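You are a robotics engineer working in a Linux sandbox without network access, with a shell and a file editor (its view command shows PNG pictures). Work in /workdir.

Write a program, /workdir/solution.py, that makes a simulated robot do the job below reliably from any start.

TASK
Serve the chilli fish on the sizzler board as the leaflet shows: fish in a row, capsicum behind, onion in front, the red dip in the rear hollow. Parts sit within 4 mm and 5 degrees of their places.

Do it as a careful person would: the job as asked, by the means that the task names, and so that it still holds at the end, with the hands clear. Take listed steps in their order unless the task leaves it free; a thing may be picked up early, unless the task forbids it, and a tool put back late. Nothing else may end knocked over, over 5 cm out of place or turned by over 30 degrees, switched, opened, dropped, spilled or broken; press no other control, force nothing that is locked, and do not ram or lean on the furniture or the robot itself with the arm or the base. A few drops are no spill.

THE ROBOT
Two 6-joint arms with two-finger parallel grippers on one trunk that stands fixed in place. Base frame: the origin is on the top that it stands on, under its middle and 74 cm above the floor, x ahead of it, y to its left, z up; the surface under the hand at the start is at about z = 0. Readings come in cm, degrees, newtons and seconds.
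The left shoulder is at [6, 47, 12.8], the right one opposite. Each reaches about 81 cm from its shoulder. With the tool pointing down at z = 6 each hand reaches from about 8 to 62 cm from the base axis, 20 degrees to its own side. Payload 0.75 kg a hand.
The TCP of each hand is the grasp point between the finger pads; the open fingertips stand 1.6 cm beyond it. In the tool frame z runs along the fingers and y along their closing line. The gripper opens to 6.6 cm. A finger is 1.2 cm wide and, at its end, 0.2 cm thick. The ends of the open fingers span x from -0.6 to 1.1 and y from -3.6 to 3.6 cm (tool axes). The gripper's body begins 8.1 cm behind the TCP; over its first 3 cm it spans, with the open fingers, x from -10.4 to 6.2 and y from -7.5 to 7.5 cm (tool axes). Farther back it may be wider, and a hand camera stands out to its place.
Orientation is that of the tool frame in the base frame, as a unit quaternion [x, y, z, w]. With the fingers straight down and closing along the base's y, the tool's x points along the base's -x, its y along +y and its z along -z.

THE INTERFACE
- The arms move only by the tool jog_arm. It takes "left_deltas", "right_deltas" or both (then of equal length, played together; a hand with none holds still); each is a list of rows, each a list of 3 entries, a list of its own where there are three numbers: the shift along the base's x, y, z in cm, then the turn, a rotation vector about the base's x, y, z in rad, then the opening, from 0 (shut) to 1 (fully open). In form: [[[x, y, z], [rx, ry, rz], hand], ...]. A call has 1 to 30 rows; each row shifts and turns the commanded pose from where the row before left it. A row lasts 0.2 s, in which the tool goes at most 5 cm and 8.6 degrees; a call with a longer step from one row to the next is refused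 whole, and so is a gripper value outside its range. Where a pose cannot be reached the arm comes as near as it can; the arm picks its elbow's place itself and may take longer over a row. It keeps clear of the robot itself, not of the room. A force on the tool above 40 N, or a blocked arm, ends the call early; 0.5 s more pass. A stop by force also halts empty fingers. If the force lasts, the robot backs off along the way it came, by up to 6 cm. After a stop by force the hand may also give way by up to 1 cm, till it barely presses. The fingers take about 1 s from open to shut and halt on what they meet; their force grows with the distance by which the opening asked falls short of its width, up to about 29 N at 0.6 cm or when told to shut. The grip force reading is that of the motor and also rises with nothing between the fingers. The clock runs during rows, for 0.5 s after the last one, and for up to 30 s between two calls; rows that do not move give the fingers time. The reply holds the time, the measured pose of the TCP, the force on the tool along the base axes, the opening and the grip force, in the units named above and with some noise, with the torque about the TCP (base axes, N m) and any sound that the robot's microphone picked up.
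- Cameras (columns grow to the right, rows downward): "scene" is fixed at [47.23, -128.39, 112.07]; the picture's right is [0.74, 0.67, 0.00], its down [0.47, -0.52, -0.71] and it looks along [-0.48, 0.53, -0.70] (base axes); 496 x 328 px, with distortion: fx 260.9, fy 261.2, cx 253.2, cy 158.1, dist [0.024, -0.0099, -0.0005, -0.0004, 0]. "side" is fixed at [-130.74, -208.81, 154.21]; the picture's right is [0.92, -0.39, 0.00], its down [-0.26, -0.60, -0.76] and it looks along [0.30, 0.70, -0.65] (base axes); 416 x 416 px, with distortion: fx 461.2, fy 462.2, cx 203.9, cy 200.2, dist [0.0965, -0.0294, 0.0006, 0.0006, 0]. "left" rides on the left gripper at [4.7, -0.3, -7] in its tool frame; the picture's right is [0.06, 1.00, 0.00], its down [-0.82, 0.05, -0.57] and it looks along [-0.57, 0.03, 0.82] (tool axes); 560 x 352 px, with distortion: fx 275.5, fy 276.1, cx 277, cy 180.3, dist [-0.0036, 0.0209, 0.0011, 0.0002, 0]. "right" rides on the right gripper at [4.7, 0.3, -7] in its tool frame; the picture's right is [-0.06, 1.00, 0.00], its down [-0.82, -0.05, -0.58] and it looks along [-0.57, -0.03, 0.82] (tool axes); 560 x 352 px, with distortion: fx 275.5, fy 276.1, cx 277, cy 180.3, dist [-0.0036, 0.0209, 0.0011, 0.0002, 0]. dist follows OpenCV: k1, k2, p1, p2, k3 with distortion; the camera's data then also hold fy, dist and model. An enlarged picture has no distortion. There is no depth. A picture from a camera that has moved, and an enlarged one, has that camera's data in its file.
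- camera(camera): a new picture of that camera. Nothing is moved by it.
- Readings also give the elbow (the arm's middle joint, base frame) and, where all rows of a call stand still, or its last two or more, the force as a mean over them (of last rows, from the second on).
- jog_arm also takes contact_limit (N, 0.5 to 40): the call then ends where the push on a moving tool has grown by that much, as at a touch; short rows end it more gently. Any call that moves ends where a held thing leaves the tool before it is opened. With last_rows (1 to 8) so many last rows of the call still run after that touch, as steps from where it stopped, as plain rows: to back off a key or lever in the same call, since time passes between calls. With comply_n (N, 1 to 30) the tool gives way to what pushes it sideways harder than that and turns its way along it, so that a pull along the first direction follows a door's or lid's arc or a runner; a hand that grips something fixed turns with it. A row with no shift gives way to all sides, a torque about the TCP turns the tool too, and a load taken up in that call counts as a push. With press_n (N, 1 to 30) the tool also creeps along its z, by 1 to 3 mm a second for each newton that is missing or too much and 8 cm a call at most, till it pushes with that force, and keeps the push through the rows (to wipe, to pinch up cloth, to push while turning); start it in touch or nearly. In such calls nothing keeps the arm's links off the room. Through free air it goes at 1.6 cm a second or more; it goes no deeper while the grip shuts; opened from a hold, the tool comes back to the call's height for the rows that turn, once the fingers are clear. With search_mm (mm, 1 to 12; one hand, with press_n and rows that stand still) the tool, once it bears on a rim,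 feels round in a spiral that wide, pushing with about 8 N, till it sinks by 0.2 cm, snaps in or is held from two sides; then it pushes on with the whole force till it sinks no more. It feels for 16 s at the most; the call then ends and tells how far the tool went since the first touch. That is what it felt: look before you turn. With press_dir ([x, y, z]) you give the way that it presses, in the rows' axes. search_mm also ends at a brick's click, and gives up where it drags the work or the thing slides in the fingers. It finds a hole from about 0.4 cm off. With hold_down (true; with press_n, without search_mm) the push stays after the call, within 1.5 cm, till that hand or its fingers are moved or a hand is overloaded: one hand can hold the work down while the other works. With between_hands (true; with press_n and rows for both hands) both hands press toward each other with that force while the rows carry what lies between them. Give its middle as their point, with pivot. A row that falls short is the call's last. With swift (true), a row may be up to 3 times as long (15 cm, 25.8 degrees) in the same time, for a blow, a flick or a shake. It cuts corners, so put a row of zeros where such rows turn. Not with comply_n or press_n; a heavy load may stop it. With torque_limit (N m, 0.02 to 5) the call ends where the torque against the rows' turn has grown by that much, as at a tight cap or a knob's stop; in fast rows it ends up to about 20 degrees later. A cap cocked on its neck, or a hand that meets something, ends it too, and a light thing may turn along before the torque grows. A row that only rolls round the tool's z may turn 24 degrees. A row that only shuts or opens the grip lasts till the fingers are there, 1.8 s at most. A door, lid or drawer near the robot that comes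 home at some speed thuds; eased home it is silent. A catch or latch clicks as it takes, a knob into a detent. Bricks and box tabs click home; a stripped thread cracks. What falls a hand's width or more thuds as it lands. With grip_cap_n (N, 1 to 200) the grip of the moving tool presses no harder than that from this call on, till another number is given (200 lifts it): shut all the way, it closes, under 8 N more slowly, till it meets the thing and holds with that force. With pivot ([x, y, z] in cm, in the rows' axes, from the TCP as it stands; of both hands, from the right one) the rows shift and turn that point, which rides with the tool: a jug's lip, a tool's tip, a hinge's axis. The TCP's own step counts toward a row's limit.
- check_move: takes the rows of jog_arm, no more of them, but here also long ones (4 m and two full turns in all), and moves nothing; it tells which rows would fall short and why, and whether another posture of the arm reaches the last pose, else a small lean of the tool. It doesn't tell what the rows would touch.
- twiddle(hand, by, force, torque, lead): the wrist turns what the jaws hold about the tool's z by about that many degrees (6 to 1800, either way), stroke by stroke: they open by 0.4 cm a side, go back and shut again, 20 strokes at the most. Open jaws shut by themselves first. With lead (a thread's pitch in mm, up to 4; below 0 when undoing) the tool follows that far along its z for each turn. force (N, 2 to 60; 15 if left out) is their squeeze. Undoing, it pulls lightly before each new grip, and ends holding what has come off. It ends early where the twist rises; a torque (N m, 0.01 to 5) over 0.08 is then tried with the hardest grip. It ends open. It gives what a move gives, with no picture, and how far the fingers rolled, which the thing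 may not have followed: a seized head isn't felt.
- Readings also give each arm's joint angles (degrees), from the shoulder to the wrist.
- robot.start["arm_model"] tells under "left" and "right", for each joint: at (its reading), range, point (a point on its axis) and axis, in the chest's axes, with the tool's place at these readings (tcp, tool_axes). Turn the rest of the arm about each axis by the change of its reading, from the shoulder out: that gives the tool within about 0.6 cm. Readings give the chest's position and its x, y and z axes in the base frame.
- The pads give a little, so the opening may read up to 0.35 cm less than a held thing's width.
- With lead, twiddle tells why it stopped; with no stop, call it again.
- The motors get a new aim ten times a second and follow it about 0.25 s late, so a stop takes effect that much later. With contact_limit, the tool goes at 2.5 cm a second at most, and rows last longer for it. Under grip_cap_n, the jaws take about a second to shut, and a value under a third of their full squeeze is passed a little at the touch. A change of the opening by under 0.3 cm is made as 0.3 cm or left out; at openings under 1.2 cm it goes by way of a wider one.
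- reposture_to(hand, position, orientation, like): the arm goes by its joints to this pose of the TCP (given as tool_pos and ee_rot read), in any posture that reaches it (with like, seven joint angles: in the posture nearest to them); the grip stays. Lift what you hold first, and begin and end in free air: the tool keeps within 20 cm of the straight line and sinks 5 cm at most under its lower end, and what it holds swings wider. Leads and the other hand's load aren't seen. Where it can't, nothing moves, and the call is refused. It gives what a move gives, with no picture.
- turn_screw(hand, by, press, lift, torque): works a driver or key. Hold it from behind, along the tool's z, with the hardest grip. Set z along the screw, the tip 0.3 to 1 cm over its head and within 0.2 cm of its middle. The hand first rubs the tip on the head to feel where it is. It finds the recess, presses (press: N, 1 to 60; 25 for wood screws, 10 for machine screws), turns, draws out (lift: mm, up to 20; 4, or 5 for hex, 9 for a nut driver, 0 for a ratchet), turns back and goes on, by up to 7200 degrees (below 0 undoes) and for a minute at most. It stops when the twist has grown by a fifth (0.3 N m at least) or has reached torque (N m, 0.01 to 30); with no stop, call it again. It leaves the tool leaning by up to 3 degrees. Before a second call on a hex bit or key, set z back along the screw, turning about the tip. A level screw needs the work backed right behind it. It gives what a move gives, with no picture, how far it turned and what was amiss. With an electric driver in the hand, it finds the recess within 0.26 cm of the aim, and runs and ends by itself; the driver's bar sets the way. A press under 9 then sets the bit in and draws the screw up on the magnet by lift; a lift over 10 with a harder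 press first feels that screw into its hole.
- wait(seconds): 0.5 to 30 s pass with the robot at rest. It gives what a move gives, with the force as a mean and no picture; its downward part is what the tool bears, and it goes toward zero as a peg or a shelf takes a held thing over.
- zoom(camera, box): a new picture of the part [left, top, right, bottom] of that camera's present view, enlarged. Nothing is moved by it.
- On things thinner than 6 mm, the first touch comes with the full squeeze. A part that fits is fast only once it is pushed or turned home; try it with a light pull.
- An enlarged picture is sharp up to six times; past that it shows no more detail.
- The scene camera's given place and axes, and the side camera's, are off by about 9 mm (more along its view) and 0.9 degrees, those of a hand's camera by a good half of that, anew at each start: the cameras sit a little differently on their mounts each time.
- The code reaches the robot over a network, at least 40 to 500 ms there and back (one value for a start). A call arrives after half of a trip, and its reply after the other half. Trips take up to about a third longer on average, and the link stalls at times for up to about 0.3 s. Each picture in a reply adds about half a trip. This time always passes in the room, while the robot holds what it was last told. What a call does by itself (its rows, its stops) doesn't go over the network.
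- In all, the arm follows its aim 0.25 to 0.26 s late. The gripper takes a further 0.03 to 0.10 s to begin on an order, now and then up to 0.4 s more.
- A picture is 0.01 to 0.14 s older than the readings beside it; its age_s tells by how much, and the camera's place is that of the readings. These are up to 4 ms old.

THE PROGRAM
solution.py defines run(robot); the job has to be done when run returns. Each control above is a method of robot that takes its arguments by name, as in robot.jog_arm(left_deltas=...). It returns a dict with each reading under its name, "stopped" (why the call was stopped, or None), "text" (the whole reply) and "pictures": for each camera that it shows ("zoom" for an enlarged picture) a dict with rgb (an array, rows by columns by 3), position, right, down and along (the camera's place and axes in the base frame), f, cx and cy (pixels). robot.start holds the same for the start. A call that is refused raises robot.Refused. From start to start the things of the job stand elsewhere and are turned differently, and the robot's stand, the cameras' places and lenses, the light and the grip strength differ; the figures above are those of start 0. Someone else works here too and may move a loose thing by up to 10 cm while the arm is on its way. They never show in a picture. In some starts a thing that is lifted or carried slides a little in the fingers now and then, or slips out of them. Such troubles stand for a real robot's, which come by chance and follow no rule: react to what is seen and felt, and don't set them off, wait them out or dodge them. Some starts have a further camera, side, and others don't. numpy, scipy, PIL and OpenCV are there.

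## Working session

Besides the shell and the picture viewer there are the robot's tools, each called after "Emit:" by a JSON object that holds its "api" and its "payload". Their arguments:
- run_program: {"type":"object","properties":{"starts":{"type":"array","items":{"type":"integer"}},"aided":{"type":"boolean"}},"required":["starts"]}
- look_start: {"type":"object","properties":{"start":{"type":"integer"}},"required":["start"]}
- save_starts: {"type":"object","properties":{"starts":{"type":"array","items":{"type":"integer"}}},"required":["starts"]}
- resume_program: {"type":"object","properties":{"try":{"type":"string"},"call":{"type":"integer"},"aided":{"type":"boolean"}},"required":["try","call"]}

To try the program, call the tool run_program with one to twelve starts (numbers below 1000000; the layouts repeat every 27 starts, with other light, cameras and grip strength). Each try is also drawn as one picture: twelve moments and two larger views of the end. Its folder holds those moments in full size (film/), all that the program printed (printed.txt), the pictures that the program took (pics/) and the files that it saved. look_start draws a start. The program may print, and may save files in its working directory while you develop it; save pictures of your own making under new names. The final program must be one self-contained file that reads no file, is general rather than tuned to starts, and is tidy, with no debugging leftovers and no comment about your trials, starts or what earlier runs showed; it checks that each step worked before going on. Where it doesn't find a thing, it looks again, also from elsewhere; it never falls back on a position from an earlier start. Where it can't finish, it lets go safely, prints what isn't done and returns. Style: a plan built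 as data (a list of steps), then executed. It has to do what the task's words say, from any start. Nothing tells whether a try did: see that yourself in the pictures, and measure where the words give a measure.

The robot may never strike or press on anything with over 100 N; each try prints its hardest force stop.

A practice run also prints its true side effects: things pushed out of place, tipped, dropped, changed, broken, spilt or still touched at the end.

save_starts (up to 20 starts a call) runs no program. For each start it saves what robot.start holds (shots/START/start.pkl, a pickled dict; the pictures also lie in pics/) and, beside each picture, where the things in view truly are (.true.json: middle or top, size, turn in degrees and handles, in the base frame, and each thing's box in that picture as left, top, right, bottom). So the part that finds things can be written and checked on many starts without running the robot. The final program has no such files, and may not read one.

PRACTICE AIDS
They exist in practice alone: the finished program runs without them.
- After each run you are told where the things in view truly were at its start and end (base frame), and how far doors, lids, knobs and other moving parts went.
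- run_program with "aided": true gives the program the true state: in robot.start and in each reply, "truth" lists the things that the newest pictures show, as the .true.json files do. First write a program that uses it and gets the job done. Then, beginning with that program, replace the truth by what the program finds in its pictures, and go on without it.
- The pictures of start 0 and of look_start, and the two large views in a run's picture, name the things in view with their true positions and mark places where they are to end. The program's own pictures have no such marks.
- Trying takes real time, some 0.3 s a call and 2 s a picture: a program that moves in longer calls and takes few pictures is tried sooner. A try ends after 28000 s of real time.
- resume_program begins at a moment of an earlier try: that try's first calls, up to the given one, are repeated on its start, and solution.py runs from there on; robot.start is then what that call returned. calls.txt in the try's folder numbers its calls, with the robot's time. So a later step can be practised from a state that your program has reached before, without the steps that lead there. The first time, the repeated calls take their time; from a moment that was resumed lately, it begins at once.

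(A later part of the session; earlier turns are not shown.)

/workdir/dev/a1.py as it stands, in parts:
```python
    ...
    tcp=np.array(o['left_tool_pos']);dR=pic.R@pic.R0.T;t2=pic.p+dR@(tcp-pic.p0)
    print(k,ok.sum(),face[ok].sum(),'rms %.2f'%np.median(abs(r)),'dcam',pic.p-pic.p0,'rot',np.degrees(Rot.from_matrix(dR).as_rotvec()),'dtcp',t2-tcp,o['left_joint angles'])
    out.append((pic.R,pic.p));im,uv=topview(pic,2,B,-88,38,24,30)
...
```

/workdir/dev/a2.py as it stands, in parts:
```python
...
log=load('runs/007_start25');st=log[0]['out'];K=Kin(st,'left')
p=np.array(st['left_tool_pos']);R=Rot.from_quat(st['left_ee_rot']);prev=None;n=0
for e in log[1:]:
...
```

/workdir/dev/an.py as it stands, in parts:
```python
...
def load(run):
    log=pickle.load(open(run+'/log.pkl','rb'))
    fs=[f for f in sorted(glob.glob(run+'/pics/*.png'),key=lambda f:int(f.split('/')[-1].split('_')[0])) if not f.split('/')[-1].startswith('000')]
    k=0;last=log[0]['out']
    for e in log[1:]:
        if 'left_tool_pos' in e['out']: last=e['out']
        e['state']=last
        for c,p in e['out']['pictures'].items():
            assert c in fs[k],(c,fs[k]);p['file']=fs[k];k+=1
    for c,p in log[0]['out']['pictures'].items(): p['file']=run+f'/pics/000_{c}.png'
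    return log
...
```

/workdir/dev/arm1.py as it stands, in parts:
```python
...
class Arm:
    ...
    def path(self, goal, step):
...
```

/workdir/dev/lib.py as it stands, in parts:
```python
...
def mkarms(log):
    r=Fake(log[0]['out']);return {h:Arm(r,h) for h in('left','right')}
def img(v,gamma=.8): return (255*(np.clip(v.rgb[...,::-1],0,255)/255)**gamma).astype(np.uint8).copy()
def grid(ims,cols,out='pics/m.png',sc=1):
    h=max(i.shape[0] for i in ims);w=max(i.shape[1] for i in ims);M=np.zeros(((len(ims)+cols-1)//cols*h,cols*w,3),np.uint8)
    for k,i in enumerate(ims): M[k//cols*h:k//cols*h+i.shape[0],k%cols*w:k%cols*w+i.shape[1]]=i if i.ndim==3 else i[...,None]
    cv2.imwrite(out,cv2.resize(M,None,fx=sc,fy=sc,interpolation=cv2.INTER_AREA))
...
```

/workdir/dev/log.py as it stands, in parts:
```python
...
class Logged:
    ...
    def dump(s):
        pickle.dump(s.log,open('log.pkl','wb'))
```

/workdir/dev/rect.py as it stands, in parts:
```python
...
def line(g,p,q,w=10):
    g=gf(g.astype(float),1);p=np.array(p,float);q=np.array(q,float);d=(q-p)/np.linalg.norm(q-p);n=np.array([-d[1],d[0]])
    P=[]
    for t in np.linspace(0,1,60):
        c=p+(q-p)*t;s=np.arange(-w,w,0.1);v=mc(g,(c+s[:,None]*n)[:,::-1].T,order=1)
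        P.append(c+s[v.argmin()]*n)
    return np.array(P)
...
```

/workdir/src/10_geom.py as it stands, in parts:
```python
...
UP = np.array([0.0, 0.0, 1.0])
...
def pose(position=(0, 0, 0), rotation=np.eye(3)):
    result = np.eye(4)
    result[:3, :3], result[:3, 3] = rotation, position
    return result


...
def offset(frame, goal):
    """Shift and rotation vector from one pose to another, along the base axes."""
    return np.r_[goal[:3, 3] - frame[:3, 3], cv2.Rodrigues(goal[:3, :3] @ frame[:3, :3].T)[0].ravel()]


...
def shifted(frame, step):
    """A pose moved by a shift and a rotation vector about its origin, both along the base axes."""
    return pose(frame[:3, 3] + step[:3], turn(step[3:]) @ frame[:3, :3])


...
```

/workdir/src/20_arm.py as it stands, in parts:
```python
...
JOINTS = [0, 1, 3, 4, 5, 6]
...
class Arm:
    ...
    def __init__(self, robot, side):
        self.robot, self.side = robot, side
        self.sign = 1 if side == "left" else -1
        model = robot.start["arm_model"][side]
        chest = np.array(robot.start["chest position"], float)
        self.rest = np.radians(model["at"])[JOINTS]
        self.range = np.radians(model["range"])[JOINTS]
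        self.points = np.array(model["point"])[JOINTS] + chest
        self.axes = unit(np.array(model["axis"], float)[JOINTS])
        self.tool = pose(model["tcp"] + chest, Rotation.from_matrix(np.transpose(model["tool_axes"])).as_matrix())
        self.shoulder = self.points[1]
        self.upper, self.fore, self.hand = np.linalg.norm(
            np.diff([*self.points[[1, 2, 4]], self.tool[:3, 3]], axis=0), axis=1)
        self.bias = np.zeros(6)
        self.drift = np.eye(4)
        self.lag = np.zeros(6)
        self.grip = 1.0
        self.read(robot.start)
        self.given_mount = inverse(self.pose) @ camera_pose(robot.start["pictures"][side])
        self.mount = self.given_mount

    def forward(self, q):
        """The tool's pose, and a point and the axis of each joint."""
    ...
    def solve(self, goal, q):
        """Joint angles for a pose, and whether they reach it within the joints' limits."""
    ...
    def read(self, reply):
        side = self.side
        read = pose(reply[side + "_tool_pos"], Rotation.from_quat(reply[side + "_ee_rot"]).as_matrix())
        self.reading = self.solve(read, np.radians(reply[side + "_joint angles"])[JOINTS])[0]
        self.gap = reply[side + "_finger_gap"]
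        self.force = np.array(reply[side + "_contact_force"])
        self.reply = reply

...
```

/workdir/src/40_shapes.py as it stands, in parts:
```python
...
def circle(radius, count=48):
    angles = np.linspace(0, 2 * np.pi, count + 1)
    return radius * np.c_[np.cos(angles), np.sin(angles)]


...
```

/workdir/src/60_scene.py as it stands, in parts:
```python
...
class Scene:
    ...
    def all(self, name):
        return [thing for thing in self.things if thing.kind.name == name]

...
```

```bash
cd /workdir; cat > dev/d1.py <<'E'
from lib import *
log=load('runs/014_start25');arms=mkarms(log)
# find jog calls where commanded total differs from achieved
prev=log[0]['out']
for i,e in enumerate(log[1:],1):
    if e['call']=='jog_arm':
        for h in arms:
            if h+'_deltas' in e['kw']:
                rows=e['kw'][h+'_deltas'];d=np.sum([r[0] for r in rows],0);w=np.sum([r[1] for r in rows],0)
                got=np.array(e['out'][h+'_tool_pos'])-prev[h+'_tool_pos']
                if np.linalg.norm(got-d)>1.3 and np.linalg.norm(d)<12:
                    print(i,h,len(rows),'cmd',d,np.degrees(w),'got',got,'at',np.array(e['out'][h+'_tool_pos']),np.array(e['out'][h+'_joint angles']).round(0),np.array(e['out'][h+'_contact_force']).round(0))
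    if 'left_tool_pos' in e['out']: prev=e['out']
E
python3 dev/d1.py | cut -c1-230 | head -50; sed -n '293,295p;732,735p;796,798p' runs/014_start25/notes.txt | cut -c1-200
```

```text
62 left 5 cmd [0.709 0.426 1.475] [ 1.454 -2.522 -0.32 ] got [ 0.38 -0.02  0.14] at [37.97 62.12  4.32] [-34.  16.   0. 108.  17.  68. -41.] [-2. -1. -1.]
64 left 8 cmd [-0.758 -1.043 -3.172] [-1.468  2.18   0.165] got [-0.28 -0.74 -1.88] at [37.69 61.38  2.44] [-33.  17.   0. 111.  18.  64. -42.] [0. 0. 4.]
69 left 9 cmd [0.117 0.127 7.118] [ 0.945 -1.308  0.189] got [-0.16  0.21  5.51] at [37.58 61.79  7.94] [-34.  12.   0. 106.  16.  75. -38.] [ 0. -0. -8.]
80 left 16 cmd [-0.178  0.064 -6.023] [0.676 1.473 0.076] got [-0.12  0.1  -4.14] at [45.43 21.64  4.15] [ 29.  40.   0.  67.  10.  90. -60.] [1. 0. 0.]
96 left 9 cmd [ 0.146 -0.098  7.598] [-0.912 -1.668 -0.107] got [-0.19 -0.16  4.43] at [45.26 21.48  8.21] [ 29.  39.   0.  62.   9.  98. -59.] [-0.  1. -7.]
99 left 4 cmd [-0.072 -0.45  -3.323] [ 0.855  1.541 -0.537] got [ 0.18 -0.37 -0.77] at [45.58 21.22  8.91] [ 29.  37.   0.  63.   9.  95. -59.] [ 2.  0. -3.]
105 left 5 cmd [ 0.111 -0.103  1.455] [-1.024 -1.551  0.144] got [0. 0. 0.] at [45.59 21.25  7.44] [ 29.  39.   0.  63.  10.  95. -60.] [ 2. -2. -5.]
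108 left 13 cmd [-0.18   0.149 -4.892] [ 0.818  1.413 -0.131] got [-0.1   0.04 -2.91] at [45.47 21.26  4.54] [ 29.  40.   0.  67.  10.  90. -60.] [2. 0. 1.]
124 left 9 cmd [ 0.342 -0.245  7.793] [-1.169 -2.067 -0.115] got [-0.25 -0.13  4.16] at [45.19 21.16  7.93] [ 29.  39.   0.  62.  10.  97. -58.] [ 0.  0. -8.]
127 left 4 cmd [-0.225 -0.113 -3.354] [ 0.89   1.648 -0.334] got [ 0.12 -0.19 -1.13] at [45.66 21.02  8.67] [ 29.  38.   0.  62.   9.  95. -59.] [ 2. -1. -5.]
137 left 2 cmd [ 0.165 -0.1    1.992] [-0.896 -1.664  0.049] got [ 0.11 -0.04  0.68] at [46.19 21.29  7.23] [ 29.  40.   0.  61.  10.  96. -59.] [-1.  1. -1.]
151 left 9 cmd [ 0.175 -0.142  7.725] [-0.94  -1.645 -0.132] got [-0.21 -0.22  4.46] at [45.19 20.84  8.23] [ 30.  40.   0.  60.   9.  98. -59.] [ 0.  0. -8.]
154 left 4 cmd [-0.23   0.388 -3.435] [0.688 1.398 1.455] got [-0.26  0.42 -1.94] at [45.24 21.29  7.94] [ 29.  38.   0.  64.   9.  94. -58.] [ 3. -2. -4.]
171 left 7 cmd [-1.288 -0.455 -2.449] [-0.899 -1.153 -0.301] got [-1.23 -0.37 -3.75] at [45.8  21.39  5.34] [ 29.  40.   0.  64.   9.  93. -60.] [ 5. -3. -0.]
179 left 9 cmd [ 0.161 -0.162  7.721] [-0.836 -1.66   0.088] got [ 0.18 -0.14  4.91] at [45.49 21.2   8.72] [ 29.  39.   0.  60.   9.  98. -58.] [-1. -1. -7.]
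182 left 4 cmd [-0.25  -0.219 -3.706] [ 0.75   1.859 -0.429] got [-0.25 -0.14 -1.43] at [45.24 21.09  8.64] [ 29.  37.   0.  63.  10.  96. -59.] [ 2. -1. -3.]
203 left 6 cmd [2.015 0.037 5.03 ] [-0.235 -0.69   0.131] got [ 1.17 -0.5   3.64] at [46.28 20.94  7.66] [ 29.  41.   0.  59.   9.  97. -59.] [-5.  3. -1.]
239 left 2 cmd [ 0.399 -0.365  2.188] [-2.706 -0.848  0.163] got [ 0.26 -0.33  0.48] at [27.37 -5.44  7.26] [ 64.  36.   0.  68.  14.  62. 140.] [-0.  1. -2.]
243 left 7 cmd [-0.363 -2.321 -4.265] [ 0.671  0.225 -0.046] got [-0.16 -2.13 -2.31] at [27.35 -7.53  5.18] [ 65.  40.   0.  65.  14.  60. 141.] [-2.  4.  0.]
249 left 5 cmd [-0.116  0.036  1.513] [-1.17  -0.207  0.003] got [-0.12  0.13 -0.2 ] at [27.23 -7.34  2.05] [ 65.  43.   0.  66.  14.  56. 140.] [ 2. -4. -1.]
255 left 2 cmd [ 0.113  0.336 -1.996] [1.718 0.56  0.356] got [ 0.39  0.35 -0.7 ] at [38.03 30.34  6.11] [ 17.   5.   0. 121.  26.  50.  93.] [ 0. -0.  2.]
265 left 7 cmd [-0.24   0.077 -2.225] [ 0.335  1.559 -0.35 ] got [ 0.03 -0.01 -0.91] at [38.01 30.14  3.72] [ 17.   9.   0. 121.  27.  48.  91.] [1. 0. 2.]
267 left 6 cmd [ 0.621 -0.162  4.317] [-0.644 -2.26   0.071] got [ 0.11 -0.03  2.92] at [38.06 30.11  6.5 ] [ 17.   6.   0. 119.  25.  53.  94.] [ 0.  0. -2.]
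276 left 2 cmd [-0.32  -0.631  2.592] [-2.325 -1.07   0.393] got [-0.37 -0.6   0.68] at [ 26.31 -11.49   7.52] [70. 38.  0. 67.  3. 46. -4.] [-0.  2. -2.]
279 left 7 cmd [ 0.919 -2.397 -4.7  ] [-0.29   0.061  2.282] got [ 0.87 -2.38 -2.92] at [ 27.15 -13.9    4.68] [71. 45.  0. 61.  1. 44. -0.] [-1.  4.  1.]
282 left 5 cmd [0.178 0.201 1.541] [-0.681 -0.428 -0.36 ] got [ 0.18  0.24 -0.03] at [ 27.33 -14.14   2.47] [70. 47.  0. 60.  3. 42. -3.] [ 2. -3. -1.]
284 left 6 cmd [ 0.039 -0.128 -1.5  ] [ 1.469  0.674 -0.978] got [ 0.08 -0.2   0.28] at [ 27.41 -14.34   2.75] [70. 48.  0. 59.  3. 44. -4.] [-2.  4.  1.]
286 left 3 cmd [ 0.148 -0.29   3.815] [-1.82  -0.652  0.189] got [-0.05  0.11  0.56] at [ 27.39 -14.25   3.32] [70. 48.  0. 58.  4. 46. -4.] [-1.  0. -3.]
299 left 6 cmd [ 0.598 -0.185  4.395] [-0.743 -2.25   0.007] got [0.17 0.01 2.78] at [38.1  25.97  7.46] [ 19.   7.   0. 118.  38.  52. -93.] [ 0.  0. -2.]
301 left 7 cmd [ 0.32  -0.297  1.809] [31.393  1.997 -0.051] got [ 0.6  -0.19  3.12] at [38.78 25.75 11.02] [ 33.  10.   0. 100.   0.  71. -56.] [-3.  1. -1.]
317 left 2 cmd [ 0.055 -0.809 -2.33 ] [0.703 1.445 5.594] got [ 0.07 -0.75 -0.92] at [37.93 25.99  6.78] [ 33.  12.   0. 106.   1.  63. 128.] [-3.  2.  0.]
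322 left 5 cmd [0.199 0.034 1.161] [-0.869 -1.563 -0.083] got [-0.05  0.06 -0.12] at [38.   25.77  5.2 ] [ 33.  14.   0. 107.   1.  60. 126.] [ 2. -3. -0.]
329 left 6 cmd [ 0.485 -0.313  4.362] [-1.348 -2.032 -0.026] got [0.14 0.05 2.78] at [38.08 25.82  7.04] [ 33.  12.   0. 106.   1.  63. 128.] [-0. -0. -2.]
333 left 2 cmd [-0.133  0.046 -2.422] [1.467 1.75  3.991] got [ 0.13 -0.29 -0.63] at [37.89 25.57 10.33] [ 34.   9.   0. 102.   0.  69. 129.] [ 0. -0.  2.]
346 left 2 cmd [-0.323  0.619 -2.647] [0.929 1.966 3.059] got [ 0.07  0.18 -0.71] at [38.05 25.86  7.2 ] [ 33.  12.   0. 106.   1.  63. 130.] [ 0. -0.  2.]
354 left 7 cmd [-0.651  0.436 -2.658] [ 1.434  1.988 -0.967] got [-0.18  0.13 -1.05] at [37.87 25.87  4.4 ] [ 33.  14.   0. 108.   1.  58. 126.] [0. 1. 1.]
356 left 6 cmd [ 0.428 -0.225  4.272] [-1.27  -1.906  0.039] got [-0.02  0.1   2.68] at [37.84 25.96  6.95] [ 33.  12.   0. 106.   1.  63. 125.] [-0.  0. -1.]
368 right 5 cmd [0.111 0.041 1.516] [ 1.116 -1.13   0.108] got [-0.15 -0.2  -0.26] at [38.87 -8.7   3.31] [  50.   35.    0.   75.   -2.   69. -135.] [ 2.  4. -1.]
402 right 2 cmd [0.165 0.31  2.007] [ 2.216 -0.832  0.222] got [0.05 0.32 0.48] at [39.23 -8.87  7.98] [50. 32.  0. 72. -2. 74. 48.] [-1. -1. -2.]
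404 right 2 cmd [ 0.343  0.172 -1.034] [-1.1    0.924  2.863] got [0.3  0.31 0.51] at [39.53 -8.56  8.49] [50. 32.  0. 71. -1. 75. 45.] [-2. -3. -1.]
413 right 3 cmd [0.206 0.238 3.223] [ 1.433 -1.25  -0.049] got [-0.13 -0.1   1.21] at [39.53 -8.71  3.5 ] [50. 35.  0. 76. -2. 67. 45.] [-0. -0. -3.]
426 right 6 cmd [0.359 0.654 4.688] [ 2.197 -1.2   -0.131] got [0.06 0.11 2.61] at [27.05 -7.05  5.11] [ 63.  24.   0.  92.  -2.  63. 127.] [ 0. -0. -2.]
433 left 2 cmd [ 0.326 -0.271  2.59 ] [-2.228 -0.816 -0.143] got [ 0.06 -0.28  0.82] at [26.56 -6.86  8.15] [69. 43.  0. 52. -0. 76.  5.] [-1.  3. -1.]
436 left 7 cmd [ 0.602 -0.293 -5.64 ] [1.489 0.361 0.72 ] got [ 0.54 -0.58 -3.63] at [27.23 -7.45  4.77] [69. 46.  0. 54. -0. 71.  5.] [ 0. -1.  2.]
444 left 3 cmd [ 0.107 -0.242  3.474] [-1.772 -0.683 -0.136] got [-0.07  0.04  0.78] at [27.45 -7.55  3.36] [69. 46.  0. 55. -0. 68.  6.] [ 0.  0. -2.]
454 left 5 cmd [ 0.322 -0.214  1.4  ] [-1.269 -1.819  0.385] got [ 0.12 -0.08  0.07] at [38.12 21.74  5.16] [ 34.  15.   0. 106.  11.  55. -63.] [ 1. -1. -2.]
456 left 6 cmd [-0.6    0.443 -2.505] [1.534 1.903 0.623] got [-0.11  0.12 -0.77] at [38.01 21.86  4.39] [ 34.  15.   0. 107.  11.  54. -62.] [0. 0. 2.]
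458 left 6 cmd [ 0.496 -0.307  4.494] [-1.345 -1.952  0.038] got [ 0.08 -0.07  2.75] at [38.12 21.77  7.09] [ 34.  13.   0. 105.  11.  58. -61.] [-1.  1. -2.]
460 left 3 cmd [ 0.501 -0.1    2.002] [11.086  1.085  1.046] got [ 0.71 -0.22  3.46] at [38.9  21.5  11.11] [ 38.  14.   0.  94.   1.  72. -51.] [-3.  2. -1.]
467 left 5 cmd [ 0.617 -0.439  1.721] [-1.636 -2.378 -0.408] got [ 0.23 -0.16  0.2 ] at [37.92 22.48  6.13] [ 37.  16.   0. 101.   1.  64. 127.] [-1.  0. -1.]
   align tray 0.97 69 [-0.03  0.18  0.03  0.04  0.16 -0.25]
   watch fish 0.84 46 [39.4  -9.65  0.4 ] 92.8 -0.03 TRUE-est [-0.32  0.07 -0.03] yaw 0.2 tilt 0 pic 365
TROUBLE fish the right hand does not get where it should
   align dish 0.00 0 [0. 0. 0. 0. 0. 0.]
   align board 0.95 50 [ 0.28 -0.15 -0.    0.13 -0.27  0.05]
   watch capsicum 0.89 33 [27.92  7.37  2.  ] 89.3 0.06 TRUE-est [-0.24 -0.04  0.05] yaw -1.3 tilt 0 pic 906
TROUBLE capsicum the left hand does not get where it should
   align dish 0.98 29 [-0.24 -0.02 -0.06  0.07  0.03 -0.09]
   watch capsicum 0.78 29 [41.98 25.71  1.85] -90.5 0.10 TRUE-est [ 0.   -0.03  0.1 ] yaw -0.4 tilt 0 pic 969
TROUBLE capsicum the left hand does not get where it shouldException ignored on flushing sys.stdout:
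BrokenPipeError: [Errno 32] Broken pipe
```

```bash
cd /workdir; cat > dev/d2.py <<'E'
from lib import *
run=sorted(glob.glob('runs/*'+sys.argv[1]))[-1];log=load(run);a,b=int(sys.argv[2]),int(sys.argv[3])
np.set_printoptions(precision=2)
for i in range(a,b):
    e=log[i];prev=log[i-1]['state']
    if e['call']!='jog_arm': print(i,e['call'],e['kw']);continue
    for h in('left','right'):
        if h+'_deltas' in e['kw']:
            rows=e['kw'][h+'_deltas'];d=np.sum([r[0] for r in rows],0);w=np.sum([r[1] for r in rows],0);o=e['out']
            print(i,h[0],len(rows),'cmd',d,np.degrees(w).round(1),'got',np.array(o[h+'_tool_pos'])-prev[h+'_tool_pos'],'at',np.array(o[h+'_tool_pos']),np.array(o[h+'_joint angles'])[JOINTS],np.array(o[h+'_contact_force']).round(0),'gap',o[h+'_finger_gap'],o['stopped'] or '')
E
python3 dev/d2.py 014_start25 363 371; python3 dev/d2.py 014_start25 904 911;  python3 dev/d2.py 014_start25 967 974
```

```text
363 r 30 cmd [-0.3   0.65  0.78] [ -9.9  -3.  176.7] got [-0.26  0.77  0.58] at [39.08 -8.56  8.33] [  49.9   33.5   68.4   -1.6   78.5 -128.4] [-3. -4. -1.] gap 6.61 
364 r 2 cmd [-0.01  0.02 -0.  ] [-0.3  0.   5.9] got [-0.05  0.13 -0.01] at [39.03 -8.43  8.32] [  50.2   33.7   68.2   -2.    78.6 -134.3] [-1. -2.  0.] gap 6.61 
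365 camera {'camera': 'right'}
366 r 3 cmd [0 0 0] [0. 0. 0.] got [-0.01  0.03  0.  ] at [39.02 -8.4   8.32] [  50.2   33.7   68.2   -1.9   78.6 -134.6] [-2. -3. -1.] gap 5.98 
367 r 7 cmd [-0.04 -0.28 -5.18] [ 0.7 -0.3  0.1] got [ 0.   -0.1  -4.75] at [39.02 -8.5   3.57] [  50.    35.5   74.5   -1.8   69.2 -134.6] [-0.  1.  1.] gap 5.98 
368 r 5 cmd [0.11 0.04 1.52] [ 1.1 -1.1  0.1] got [-0.15 -0.2  -0.26] at [38.87 -8.7   3.31] [  50.    35.4   75.1   -1.9   69.  -134.6] [ 2.  4. -1.] gap 5.98 
369 r 3 cmd [0 0 0] [0. 0. 0.] got [0.01 0.   0.01] at [38.88 -8.7   3.32] [  50.    35.4   75.1   -1.9   69.  -134.6] [ 1.  3. -0.] gap 6.61 
370 r 6 cmd [0.02 0.33 5.31] [ 0.3 -0.4 -0.3] got [0.23 0.25 4.43] at [39.11 -8.45  7.75] [  50.1   33.7   69.3   -1.9   77.1 -134.6] [ 0.  0. -3.] gap 6.61 
904 l 30 cmd [  1.91 -32.03 -13.39] [  -2.4    1.5 -176.1] got [  1.8  -31.73 -13.49] at [27.36  8.73  9.97] [  60.1   20.9   86.2    1.7   76.2 -114.2] [-2.  4. -1.] gap 6.61 
905 l 2 cmd [ 0.05 -1.06 -0.45] [-0.1  0.1 -5.1] got [ 0.08 -1.21 -0.43] at [27.44  7.52  9.54] [  60.8   23.3   83.1    1.6   76.9 -118.7] [-2.  4. -0.] gap 6.61 
906 camera {'camera': 'left'}
907 l 3 cmd [0 0 0] [0. 0. 0.] got [-0.04 -0.16  0.03] at [27.4   7.36  9.57] [  60.9   23.4   83.1    1.6   76.7 -118.8] [-2.  2. -1.] gap 5.18 
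908 l 7 cmd [ 0.59  0.52 -4.99] [ 0.1 -1.5  0.7] got [ 0.63  0.32 -4.61] at [28.03  7.68  4.96] [  60.7   25.9   88.3    0.1   67.9 -118.2] [ 0. -1. -0.] gap 5.18 
909 l 5 cmd [-0.14 -0.11  1.14] [-1.5 -0.9  0. ] got [-0.13  0.21 -0.45] at [27.9   7.89  4.51] [  60.7   25.8   89.3    0.    67.  -118.1] [ 2. -3. -0.] gap 5.18 
910 l 3 cmd [0 0 0] [0. 0. 0.] got [0.01 0.03 0.01] at [27.91  7.92  4.52] [  60.7   25.8   89.4   -0.1   67.  -118.1] [ 2. -3. -0.] gap 5.77 
967 camera {'camera': 'left'}
968 l 29 cmd [ 0.66  0.78 -1.  ] [  3.9  -0.2 164.8] got [ 0.78  0.64 -1.08] at [42.81 26.13  9.69] [29.6 19.1 89.5 -0.2 75.8 31.3] [-2.  1.  1.] gap 5.0 
969 camera {'camera': 'left'}
970 l 3 cmd [0 0 0] [0. 0. 0.] got [ 0.03 -0.01  0.01] at [42.84 26.12  9.7 ] [29.6 19.1 89.5 -0.2 75.8 31.3] [-2.  2. -0.] gap 5.0 
971 l 7 cmd [-0.47  0.12 -5.25] [-1.4 -1.4 -0.3] got [-0.3   0.11 -4.88] at [42.54 26.23  4.82] [29.5 20.5 97.4  0.2 63.7 31.1] [1. 0. 1.] gap 5.0 
972 l 5 cmd [ 0.41 -0.32  1.79] [-1.3 -1.7 -0.4] got [ 0.   -0.03  0.24] at [42.54 26.2   5.06] [29.4 20.5 96.9  0.6 64.5 30.3] [ 0. -0. -1.] gap 5.0 
973 l 3 cmd [0 0 0] [0. 0. 0.] got [ 0.02 -0.01  0.04] at [42.56 26.19  5.1 ] [29.4 20.4 96.9  0.6 64.5 30.3] [ 2. -1. -1.] gap 5.6 
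```

```bash
cd /workdir; cat > dev/d3.py <<'E'
from lib import *
run=sorted(glob.glob('runs/*'+sys.argv[1]))[-1];log=load(run);arms=mkarms(log)
np.set_printoptions(precision=2)
def track(log,arms):
    out={}
    for h,a in arms.items():
        a.read(log[0]['out']);C=a.pose.copy();q=a.reading.copy();R=[]
        for i,e in enumerate(log[1:],1):
            if e['call']=='jog_arm' and h+'_deltas' in e['kw']:
                Q=[]
                for r in e['kw'][h+'_deltas']:
                    C=shifted(C,np.r_[r[0],r[1]]);q=a.solve(C,q)[0];Q.append(np.degrees(q))
                a.read(e['out']);R.append((i,np.array(Q),np.degrees(a.reading),a.force,a.gap))
        out[h]=R
    return out
if __name__=='__main__':
    T=track(log,arms);pickle.dump(T,open('dev/track.pkl','wb'))
    for h,a,b in (('right',355,372),('left',900,911),('left',960,974)):
        R=T[h]
        for k,(i,Q,r,f,g) in enumerate(R):
            if a<=i<=b: print(i,len(Q),'dcmd',Q[-1]-R[k-1][1][-1],'dread',r-R[k-1][2],'err',Q[-1]-r)
E
python3 dev/d3.py 014_start25
```

```text
361 16 dcmd [ 23.18  66.01 -47.6   -0.07 -14.42  24.88] dread [ 28.67  59.24 -42.66  -1.13 -15.67  29.16] err [ 5.12  1.24  2.31 -5.03 -1.11 22.07]
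363 30 dcmd [  -3.22   -2.39    2.38   10.36   -3.87 -183.68] dread [   0.59    2.18   -4.92    0.53    4.9  -176.11] err [ 1.3  -3.33  9.61  4.81 -9.88 14.5 ]
364 2 dcmd [-0.03  0.38 -0.66  0.11  0.82 -5.93] dread [ 0.24  0.16 -0.25 -0.26  0.1  -5.9 ] err [ 1.04 -3.1   9.2   5.17 -9.17 14.47]
366 3 dcmd [0. 0. 0. 0. 0. 0.] dread [ 0.03  0.03 -0.06 -0.    0.02 -0.31] err [ 1.01 -3.14  9.25  5.17 -9.18 14.78]
367 7 dcmd [-0.26  3.04  5.39  0.53 -9.07 -1.11] dread [-0.18  1.71  6.44  0.19 -9.46 -0.08] err [ 0.93 -1.8   8.2   5.51 -8.8  13.75]
368 5 dcmd [-0.   -2.05  0.52 -0.19 -0.05 -0.03] dread [ 0.01 -0.02  0.57 -0.07 -0.14  0.04] err [ 0.91 -3.83  8.16  5.39 -8.71 13.67]
369 3 dcmd [0. 0. 0. 0. 0. 0.] dread [-0.01  0.01 -0.03  0.    0.02 -0.01] err [ 0.92 -3.84  8.19  5.39 -8.74 13.68]
370 6 dcmd [ 0.27 -3.56 -4.7  -0.34  7.72  1.1 ] dread [ 0.04 -1.68 -5.87 -0.07  8.05  0.05] err [ 1.15 -5.72  9.36  5.12 -9.06 14.74]
371 30 dcmd [-16.88 -57.25  40.45 -11.78  22.81 160.75] dread [-25.31 -57.42  41.69  -1.71  16.3  150.06] err [ 9.57 -5.54  8.12 -4.95 -2.55 25.43]
372 2 dcmd [-2.05 -1.15 -0.15  0.24  1.89  4.79] dread [-2.53 -1.07 -0.04  0.26  1.81  4.41] err [10.05 -5.63  8.01 -4.97 -2.48 25.81]
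904 30 dcmd [  40.17   49.48  -30.17    1.63  -18.52 -136.2 ] dread [  41.53   49.37  -29.88    1.67  -16.25 -134.56] err [ 0.67  0.23 -0.34 -0.65 -2.11  0.46]
905 2 dcmd [ 0.6   2.06 -2.37 -0.    0.35 -4.46] dread [ 0.73  2.33 -2.84 -0.12  0.56 -4.5 ] err [ 0.54 -0.04  0.13 -0.54 -2.32  0.5 ]
907 3 dcmd [0. 0. 0. 0. 0. 0.] dread [ 0.14  0.04 -0.13  0.01 -0.17 -0.09] err [ 0.4  -0.08  0.26 -0.55 -2.16  0.6 ]
908 7 dcmd [-0.36  2.71  5.76 -1.45 -9.13  0.88] dread [-0.3   2.59  5.11 -1.38 -8.58  0.49] err [ 0.34  0.04  0.9  -0.62 -2.71  0.98]
909 5 dcmd [ 0.23 -1.91  0.8  -0.04 -0.64  0.29] dread [ 0.08 -0.04  1.02 -0.16 -0.93  0.14] err [ 0.49 -1.83  0.69 -0.49 -2.42  1.13]
910 3 dcmd [0. 0. 0. 0. 0. 0.] dread [ 0.04 -0.02  0.01 -0.17  0.05  0.11] err [ 0.45 -1.81  0.68 -0.33 -2.47  1.02]
911 6 dcmd [ 0.11 -3.2  -5.58  0.06  8.22 -0.05] dread [ 0.07 -2.71 -5.16  0.16  8.08  0.13] err [ 0.48 -2.3   0.26 -0.43 -2.34  0.84]
960 5 dcmd [ 0.23  0.4  -0.84 -0.07  0.21 -0.32] dread [-0.02  0.48 -0.09  0.03  0.03 -0.26] err [ 0.46  0.24  0.02 -0.15 -2.46  0.51]
961 5 dcmd [ 0.14 -1.82 -0.31 -0.15  0.01  0.33] dread [ 0.21 -0.01 -0.34 -0.17  0.18  0.17] err [ 0.4  -1.57  0.05 -0.13 -2.62  0.67]
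963 7 dcmd [-0.15  2.81  1.44 -0.02 -1.81 -0.61] dread [-0.04  0.71  0.68  0.15 -1.54 -0.46] err [ 0.28  0.54  0.81 -0.29 -2.89  0.52]
964 3 dcmd [0. 0. 0. 0. 0. 0.] dread [ 0.    0.15  0.09 -0.09 -0.33 -0.14] err [ 0.28  0.4   0.73 -0.2  -2.55  0.66]
965 6 dcmd [-0.03 -4.58 -2.91  0.68  5.02 -0.98] dread [ 0.05 -2.26 -2.53  0.12  5.22 -0.37] err [ 0.2  -1.93  0.35  0.36 -2.76  0.05]
966 6 dcmd [ -1.46   3.43 -12.02   6.33  18.17  10.9 ] dread [ -1.47   1.52 -11.87   6.33  17.83   9.95] err [ 0.21 -0.02  0.2   0.37 -2.42  0.99]
968 29 dcmd [ -0.99   5.3   -5.93  -0.8    7.57 164.09] dread [ -1.19   4.09  -3.88  -0.19   4.22 164.15] err [ 0.41  1.19 -1.85 -0.24  0.93  0.94]
970 3 dcmd [0. 0. 0. 0. 0. 0.] dread [-0.1  -0.02  0.01  0.2  -0.1  -0.15] err [ 0.51  1.22 -1.87 -0.44  1.03  1.09]
971 7 dcmd [ -0.07   1.85   7.84   0.56 -11.59  -0.57] dread [ -0.05   1.27   8.04   0.29 -12.26  -0.18] err [ 0.49  1.8  -2.07 -0.17  1.7   0.7 ]
972 5 dcmd [-0.03 -1.91 -0.78  0.3   0.54 -0.51] dread [-0.14  0.08 -0.63  0.41  0.99 -0.89] err [ 0.6  -0.19 -2.23 -0.28  1.25  1.08]
973 3 dcmd [0. 0. 0. 0. 0. 0.] dread [ 0.03 -0.06  0.   -0.06 -0.04  0.05] err [ 0.58 -0.14 -2.23 -0.22  1.3   1.03]
974 6 dcmd [ 0.13 -3.48 -5.34  0.01  8.58  0.03] dread [ 0.16 -2.92 -5.43 -0.06  8.77  0.26] err [ 0.54 -0.69 -2.14 -0.15  1.11  0.79]
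```

```bash
cd /workdir; cat > dev/replay.py <<'E'
"""replays a run's log through its own solution.py; hook(ns) may patch; stops at call index stop"""
import sys,glob,pickle,os,copy,cv2,numpy as np
sys.path.insert(0,'/workdir/dev')
from an import load
class Stop(BaseException): pass
class Replay:
    class Refused(Exception): pass
    def __init__(s,log,stop): s.L=log;s.i=0;s.stop=stop;s.start=s.out(0)
    def out(s,i):
        o=dict(s.L[i]['out']);o['pictures']={k:dict(p,rgb=cv2.imread(p['file'])[...,::-1].copy()) for k,p in o['pictures'].items()};return o
    def __getattr__(s,n):
        def g(**kw):
            s.i+=1
            if s.i>=min(s.stop,len(s.L)): raise Stop()
            assert s.L[s.i]['call']==n,(s.i,n,s.L[s.i]['call'])
            return s.out(s.i)
        return g
def replay(suffix,stop=10**9,hook=None):
    run=os.path.abspath(sorted(glob.glob('/workdir/runs/*'+suffix))[-1]);log=load(run);ns={}
    exec(compile(open(run+'/solution.py').read(),'sol','exec'),ns)
    os.makedirs('/tmp/replay',exist_ok=True);os.chdir('/tmp/replay');open('notes.txt','w')
    R=Replay(log,stop)
    if hook: hook(ns,R)
    try: ns['run'](R)
    except Stop: pass
    os.chdir('/workdir');return ns,R
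E
cat > dev/d4.py <<'E'
from replay import *
REC=[]
def hook(ns,R):
    A=ns['Arm'];f=A.follow
    def g(s,tools,rest=1):
        b=s.reading.copy();l=s.lag.copy();i=R.i;Q=[];q=b+s.bias
        for t in tools: q=s.solve(ns['inverse'](s.drift)@t,q)[0];Q.append(q-s.bias)
        f(s,tools,rest)
        REC.append(dict(i=i,j=R.i,side=s.side,before=b,lag0=l,Q=np.array(Q),after=s.reading.copy(),lag1=s.lag.copy(),miss=ns['offset'](s.pose,tools[-1]),rest=rest,gap=s.gap))
    A.follow=g
ns,R=replay('014_start25',hook=hook)
pickle.dump(REC,open('dev/follows.pkl','wb'))
E
time python3 dev/d4.py; tail -3 /tmp/replay/notes.txt
```

```text
not done: capsicum
find spoon 0.91 [ 36.4 -23.6] 0.91
find spoon 0.69 [15.2 48. ] 0.61
survey, missing []
real	1m46.166s
user	1m44.654s
sys	0m0.925s
```

```bash
cd /workdir; cat > dev/d5.py <<'E'
import pickle,numpy as np
np.set_printoptions(precision=2,suppress=True,linewidth=200)
R=pickle.load(open('dev/follows.pkl','rb'));d=np.degrees
for r in R:
    if 360<=r['i']<=369 or 903<=r['i']<=909 or 965<=r['i']<=972:
        print(r['j'],len(r['Q']),r['rest'],'want',d(r['Q'][-1]-r['before']),'lag0',d(r['lag0']),'over',d(r['after']-r['Q'][-1]),'lag1',d(r['lag1']),'miss',r['miss'][:3])
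E
python3 dev/d5.py
```

```text
361 15 1 want [ 28.72  59.19 -43.72  -0.67 -15.03  28.86] lag0 [-0.12 -0.85 -0.05 -0.08  0.1  -0.15] over [-0.05  0.04  1.07 -0.46 -0.64  0.29] lag1 [ 0.12  0.91 -0.42  0.08  0.12 -0.14] miss [0.05 0.34 0.58]
364 31 1 want [   0.66   -0.11   -1.21    0.23    0.83 -182.34] lag0 [ 0.12  0.91 -0.42  0.08  0.12 -0.14] over [ 0.17  2.45 -3.96  0.04  4.17  0.33] lag1 [-0.05 -0.95  0.42  0.03 -0.12 -0.15] miss [-0.   -0.24  0.11]
367 3 4 want [-0.19  0.11  6.77  0.11 -9.47 -0.15] lag0 [-0.05 -0.95  0.42  0.03 -0.12 -0.15] over [ 0.01  1.59 -0.33  0.08  0.01  0.07] lag1 [-0.12 -0.64  0.42 -0.01 -0.12 -0.15] miss [0.07 0.03 1.23]
368 1 4 want [-0.01 -1.59  0.33 -0.08 -0.01 -0.07] lag0 [-0.12 -0.64  0.42 -0.01 -0.12 -0.15] over [ 0.02  1.57  0.24  0.01 -0.12  0.11] lag1 [-0.12 -0.95  0.18 -0.08  0.   -0.15] miss [0.22 0.22 1.49]
370 5 1 want [ 0.08 -2.83 -5.    0.    7.83  0.08] lag0 [-0.12 -0.95  0.18 -0.08  0.   -0.15] over [-0.05  1.15 -0.88 -0.07  0.22 -0.03] lag1 [ 0.09 -0.95  0.42  0.   -0.1   0.08] miss [-0.2  -0.14  0.56]
905 31 1 want [  42.65   50.13  -31.01    0.5   -18.32 -138.51] lag0 [ 0.04 -0.24  0.42  0.08  0.12 -0.1 ] over [-0.39  1.57 -1.7   1.06  2.62 -0.54] lag1 [ 0.12 -0.62  0.42 -0.08 -0.12  0.15] miss [ 0.11 -0.11  0.38]
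908 3 4 want [-0.14  1.07  5.85 -1.4  -9.17  0.76] lag0 [ 0.12 -0.62  0.42 -0.08 -0.12  0.15] over [-0.15  1.52 -0.74  0.02  0.59 -0.27] lag1 [ 0.05 -0.57  0.42 -0.08 -0.12  0.15] miss [-0.1  -0.04  0.85]
909 1 4 want [ 0.15 -1.52  0.74 -0.02 -0.59  0.27] lag0 [ 0.05 -0.57  0.42 -0.08 -0.12  0.15] over [-0.07  1.48  0.28 -0.15 -0.34 -0.13] lag1 [ 0.12 -0.95  0.14  0.07  0.12  0.15] miss [ 0.03 -0.25  1.3 ]
966 5 1 want [ -1.86   1.61 -11.42   7.02  17.71   9.82] lag0 [-0.12 -0.95  0.02  0.08 -0.12 -0.15] over [ 0.4  -0.09 -0.44 -0.69  0.11  0.13] lag1 [-0.12  0.95  0.02  0.08  0.01  0.02] miss [-0.13  0.16 -0.29]
968 28 1 want [ -1.66   1.39  -0.42   0.69  -0.49 162.86] lag0 [-0.12  0.95  0.02  0.08  0.01  0.02] over [ 0.47  2.7  -3.45 -0.88  4.72  1.28] lag1 [-0.12 -0.95  0.42  0.08 -0.12 -0.15] miss [0.02 0.05 0.28]
971 3 4 want [ -0.09  -0.02   7.9    0.63 -11.67  -0.72] lag0 [-0.12 -0.95  0.42  0.08 -0.12 -0.15] over [ 0.04  1.29  0.14 -0.34 -0.59  0.54] lag1 [-0.12 -0.34  0.28  0.08  0.12 -0.15] miss [ 0.   -0.09  1.02]
972 1 4 want [-0.04 -1.29 -0.14  0.34  0.59 -0.54] lag0 [-0.12 -0.34  0.28  0.08  0.12 -0.15] over [-0.1   1.37 -0.48  0.07  0.4  -0.36] lag1 [-0.02 -0.95  0.06  0.01 -0.12  0.15] miss [ 0.   -0.06  0.78]
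```

```bash
cd /workdir; cat > dev/d6.py <<'E'
from lib import *
import matplotlib;matplotlib.use('Agg');import matplotlib.pyplot as plt
run=sorted(glob.glob('runs/*'+sys.argv[1]))[-1];log=load(run);arms=mkarms(log)
fig,ax=plt.subplots(4,1,figsize=(14,11))
for k,(h,a) in enumerate(arms.items()):
    a.read(log[0]['out']);C=a.pose.copy();R=[]
    for i,e in enumerate(log[1:],1):
        if e['call']=='jog_arm' and h+'_deltas' in e['kw']:
            for r in e['kw'][h+'_deltas']: C=shifted(C,np.r_[r[0],r[1]])
            a.read(e['out']);o=offset(a.pose,C);R.append(np.r_[i,o[:3],np.degrees(a.pose[:3,:3].T@o[3:])])
    R=np.array(R);ax[2*k].plot(R[:,0],R[:,1:4],'.-');ax[2*k+1].plot(R[:,0],R[:,4:],'.-');ax[2*k].grid();ax[2*k+1].grid()
plt.tight_layout();plt.savefig('pics/m.png',dpi=80)
E
python3 dev/d6.py 014_start25
```

```text
Traceback (most recent call last):
  File "/workdir/dev/d6.py", line 2, in <module>
    import matplotlib;matplotlib.use('Agg');import matplotlib.pyplot as plt
    ^^^^^^^^^^^^^^^^^
ModuleNotFoundError: No module named 'matplotlib'
```

```bash
cd /workdir; cat >> dev/lib.py <<'E'
def plot(x,Y,w=1300,h=230,lim=None):
    Y=np.array(Y,float).reshape(len(x),-1);im=np.full((h,w,3),255,np.uint8);lo,hi=lim or (Y.min()-1e-3,Y.max()+1e-3);x=np.array(x,float)
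    X=40+(x-x.min())/(np.ptp(x)+1e-9)*(w-50);f=lambda y:h-15-(y-lo)/(hi-lo)*(h-25)
    st=10**np.floor(np.log10((hi-lo)/2.5));st*=1 if (hi-lo)/st<12 else 2
    for t in np.arange(np.ceil(lo/st),hi/st)*st: cv2.line(im,(40,int(f(t))),(w,int(f(t))),(220,220,220));cv2.putText(im,'%g'%round(t,3),(0,int(f(t))+4),0,.35,(0,0,0))
    for t in np.linspace(x.min(),x.max(),12): cv2.putText(im,'%.4g'%t,(int(30+(t-x.min())/(np.ptp(x)+1e-9)*(w-50)),h-2),0,.35,(0,0,0))
    for y,c in zip(Y.T,[(0,0,255),(0,150,0),(255,0,0),(0,150,200),(200,0,200),(0,0,0)]):
        for a,b in zip(X,f(y)): cv2.circle(im,(int(a),int(np.clip(b,-5,h+5))),2,c,-1)
    return im
E
cat > dev/d6.py <<'E'
from lib import *
run=sorted(glob.glob('runs/*'+sys.argv[1]))[-1];log=load(run);arms=mkarms(log);I=[]
for k,(h,a) in enumerate(arms.items()):
    a.read(log[0]['out']);C=a.pose.copy();R=[]
    for i,e in enumerate(log[1:],1):
        if e['call']=='jog_arm' and h+'_deltas' in e['kw']:
            for r in e['kw'][h+'_deltas']: C=shifted(C,np.r_[r[0],r[1]])
            a.read(e['out']);o=offset(a.pose,C);R.append(np.r_[i,o[:3],np.degrees(a.pose[:3,:3].T@o[3:])])
    R=np.array(R);I+=[plot(R[:,0],R[:,1:4]),plot(R[:,0],R[:,4:])]
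grid(I,1)
E
python3 dev/d6.py 014_start25
```

```text
(no output)
```

View /workdir/pics/m.png

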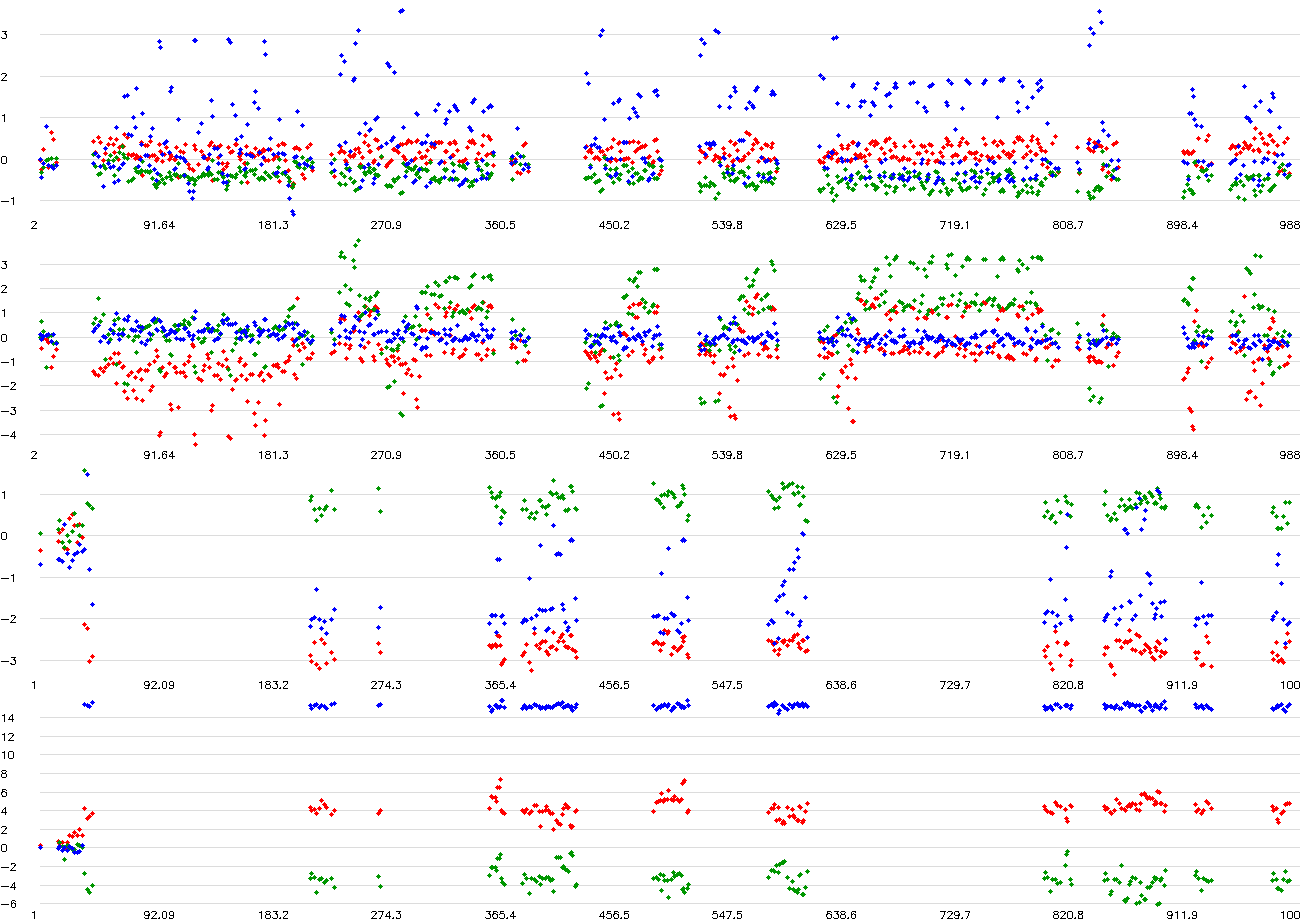

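```bash
cd /workdir; cat > dev/d7.py <<'E'
from lib import *
log=load('runs/014_start25')
import collections,re
c=collections.Counter()
for i,e in enumerate(log[1:],1):
    if e['call']=='jog_arm':
        t=e['out']['text'];k=[l for l in t.split('\n') if not re.match(r'^(t|left_|right_|chest)',l)]
        k=re.sub(r'[-\d.]+','#',' | '.join(k))[:200]
        if not c[k]: print(i,[l for l in t.split('\n') if not re.match(r'^(t:|left_|right_|chest)',l)])
        c[k]+=1
print(c.values())
print(log[0]['out']['left_tool_pos'],log[0]['out']['left_ee_rot'],log[0]['out']['left_joint angles'],log[0]['out']['arm_model']['left']['at'],log[0]['out'].keys())
E
python3 dev/d7.py; python3 dev/d2.py 014_start25 34 48 | grep -v camera
```

```text
1 ["right joints allow a turn about the tool's z of: [150.0, -190.0]"]
2 ["left joints allow a turn about the tool's z of: [220.0, -120.0]"]
37 ["right hand out of reach, approached as far as the arm can: row 15 (row 15: the arm would meet the robot's body; short by 0.8 cm and 5.0 degrees)", "right joints allow a turn about the tool's z of: [120.0, -220.0]"]
dict_values([175, 519, 2])
[28.95, 20.44, 31.97] [0.0, 1.0, 0.004, -0.004] [49.1, 1.6, 0.0, 70.3, 0.0, 108.7, 49.1] [49.15, 1.61, 0.0, 70.31, 0.03, 108.67, 49.11] dict_keys(['stopped', 'text', 't', 'left_tool_pos', 'left_ee_rot', 'left_contact_force', 'left_ft_torque', 'left_finger_gap', 'left_finger_force', 'left_joint angles', 'left_elbow', 'right_tool_pos', 'right_ee_rot', 'right_contact_force', 'right_ft_torque', 'right_finger_gap', 'right_finger_force', 'right_joint angles', 'right_elbow', 'chest position', 'chest axes', 'truth', 'arm_model', 'pictures'])
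35 r 9 cmd [-13.05   8.27  -2.01] [-15.2  -4.  -26.8] got [-12.74   8.04  -1.84] at [32.29  1.48 13.56] [ 61.8  46.   36.1  -0.8  98.8 -29. ] [-2. -4. -1.] gap 6.61 
37 r 18 cmd [-11.65   7.37  -1.03] [ 11.   -9.2 -82.4] got [-9.56  6.03 -1.07] at [22.73  7.51 12.49] [ 76.6  43.3  43.9 -10.4  87.   52.9] [-1. -6. -1.] gap 6.61 
39 r 7 cmd [ 0.56 -8.59 14.26] [ 1.2  2.6 26. ] got [ 0.66 -7.79 12.45] at [23.39 -0.28 24.94] [70.7 24.7 51.5 -2.8 95.8 20.9] [-0.  0. -2.] gap 6.61 
41 r 6 cmd [ -6.17  -6.45 -12.08] [ 4.8 -4.5 -1.4] got [-5.37 -6.39 -9.79] at [18.02 -6.67 15.15] [ 76.6   4.9 100.   -7.5  62.1  31.5] [ 2.  4. -0.] gap 6.61 
43 r 13 cmd [  8.01 -33.23   8.4 ] [ -6.7  11.5 -47.6] got [  7.89 -33.16   9.23] at [ 25.91 -39.83  24.38] [ 19.8 -29.2 114.5   0.1  92.8  19.4] [ 0.  1. -3.] gap 6.61 
44 l 18 cmd [ 5.6  13.28 -9.55] [ -9.5  -9.3 -82.5] got [ 5.34 13.09 -9.54] at [31.13 53.08 13.64] [ -24.8  -12.5  123.    15.    76.1 -111.7] [-3. -1. -1.] gap 6.61 
46 l 6 cmd [ 6.17 -8.04  9.89] [  0.4  -0.2 -12.1] got [ 6.45 -7.73  9.66] at [37.58 45.35 23.3 ] [  -6.4   -6.2   97.6   15.    92.9 -100.7] [-4. -1. -2.] gap 6.61 
```

```bash
cd /workdir; cat > dev/d8.py <<'E'
from lib import *
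from scipy.optimize import least_squares
def data(run,h,stop=10**9):
    log=load(run);a=mkarms(log)[h];C=a.pose.copy();q=a.reading.copy();R=[];prev=q.copy()
    for i,e in enumerate(log[1:stop],1):
        if e['call']=='reposture_to': break
        if e['call']=='jog_arm' and h+'_deltas' in e['kw']:
            if 'out of reach' in e['out']['text'] or e['out']['stopped']: break
            Q=[q]
            for r in e['kw'][h+'_deltas']:
                C=shifted(C,np.r_[r[0],r[1]]);q=a.solve(C,q)[0];Q.append(q)
            a.read(e['out']);Q=np.degrees(Q);D=np.diff(Q,axis=0);rest=0
            while rest<len(D) and abs(D[-1-rest]).max()<1e-3: rest+=1
            mono=np.where((D>-.02).all(0),1,np.where((D<.02).all(0),-1,0));dr=np.degrees(a.reading-prev)
            d=np.where(dr*mono>.3,mono,0);_,P,A=a.forward(a.reading);T=a.pose
            arm=lambda j,p:np.cross(p-P[j],-UP)@A[j]
            R.append(dict(i=i,C=C,r=a.reading.copy(),q=q,d=d,rest=rest,gap=a.gap,f=e['out'][h+'_finger_force'],speed=D[-1-rest] if rest<len(D) else D[0]*0,
              tau=[[arm(j,p) if j<k else 0 for k,p in((2,P[2]),(3,P[4]),(6,T[:3,3]-8*T[:3,2]))] for j in range(6)]));prev=a.reading.copy()
    return a,R
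if __name__=='__main__':
    a,R=data('runs/014_start25','left');R=[r for r in R if r['rest']>=1 and r['f']<20];I=[]
    E=np.degrees([r['q']-r['r'] for r in R]);D=np.array([r['d'] for r in R]);T=np.array([r['tau'] for r in R])
    for j in range(6):
        x=T[:,j]@[.5,.5,1] if j in(1,2,3,4) else np.degrees([r['r'][j] for r in R])
        I.append(plot(x,np.c_[np.where(D[:,j]>0,E[:,j],-99),np.where(D[:,j]==0,E[:,j],-99),np.where(D[:,j]<0,E[:,j],-99)],w=650,h=300,lim=(E[:,j].min(),E[:,j].max())))
    grid(I,2)
E
python3 dev/d8.py
```

```text
(no output)
```

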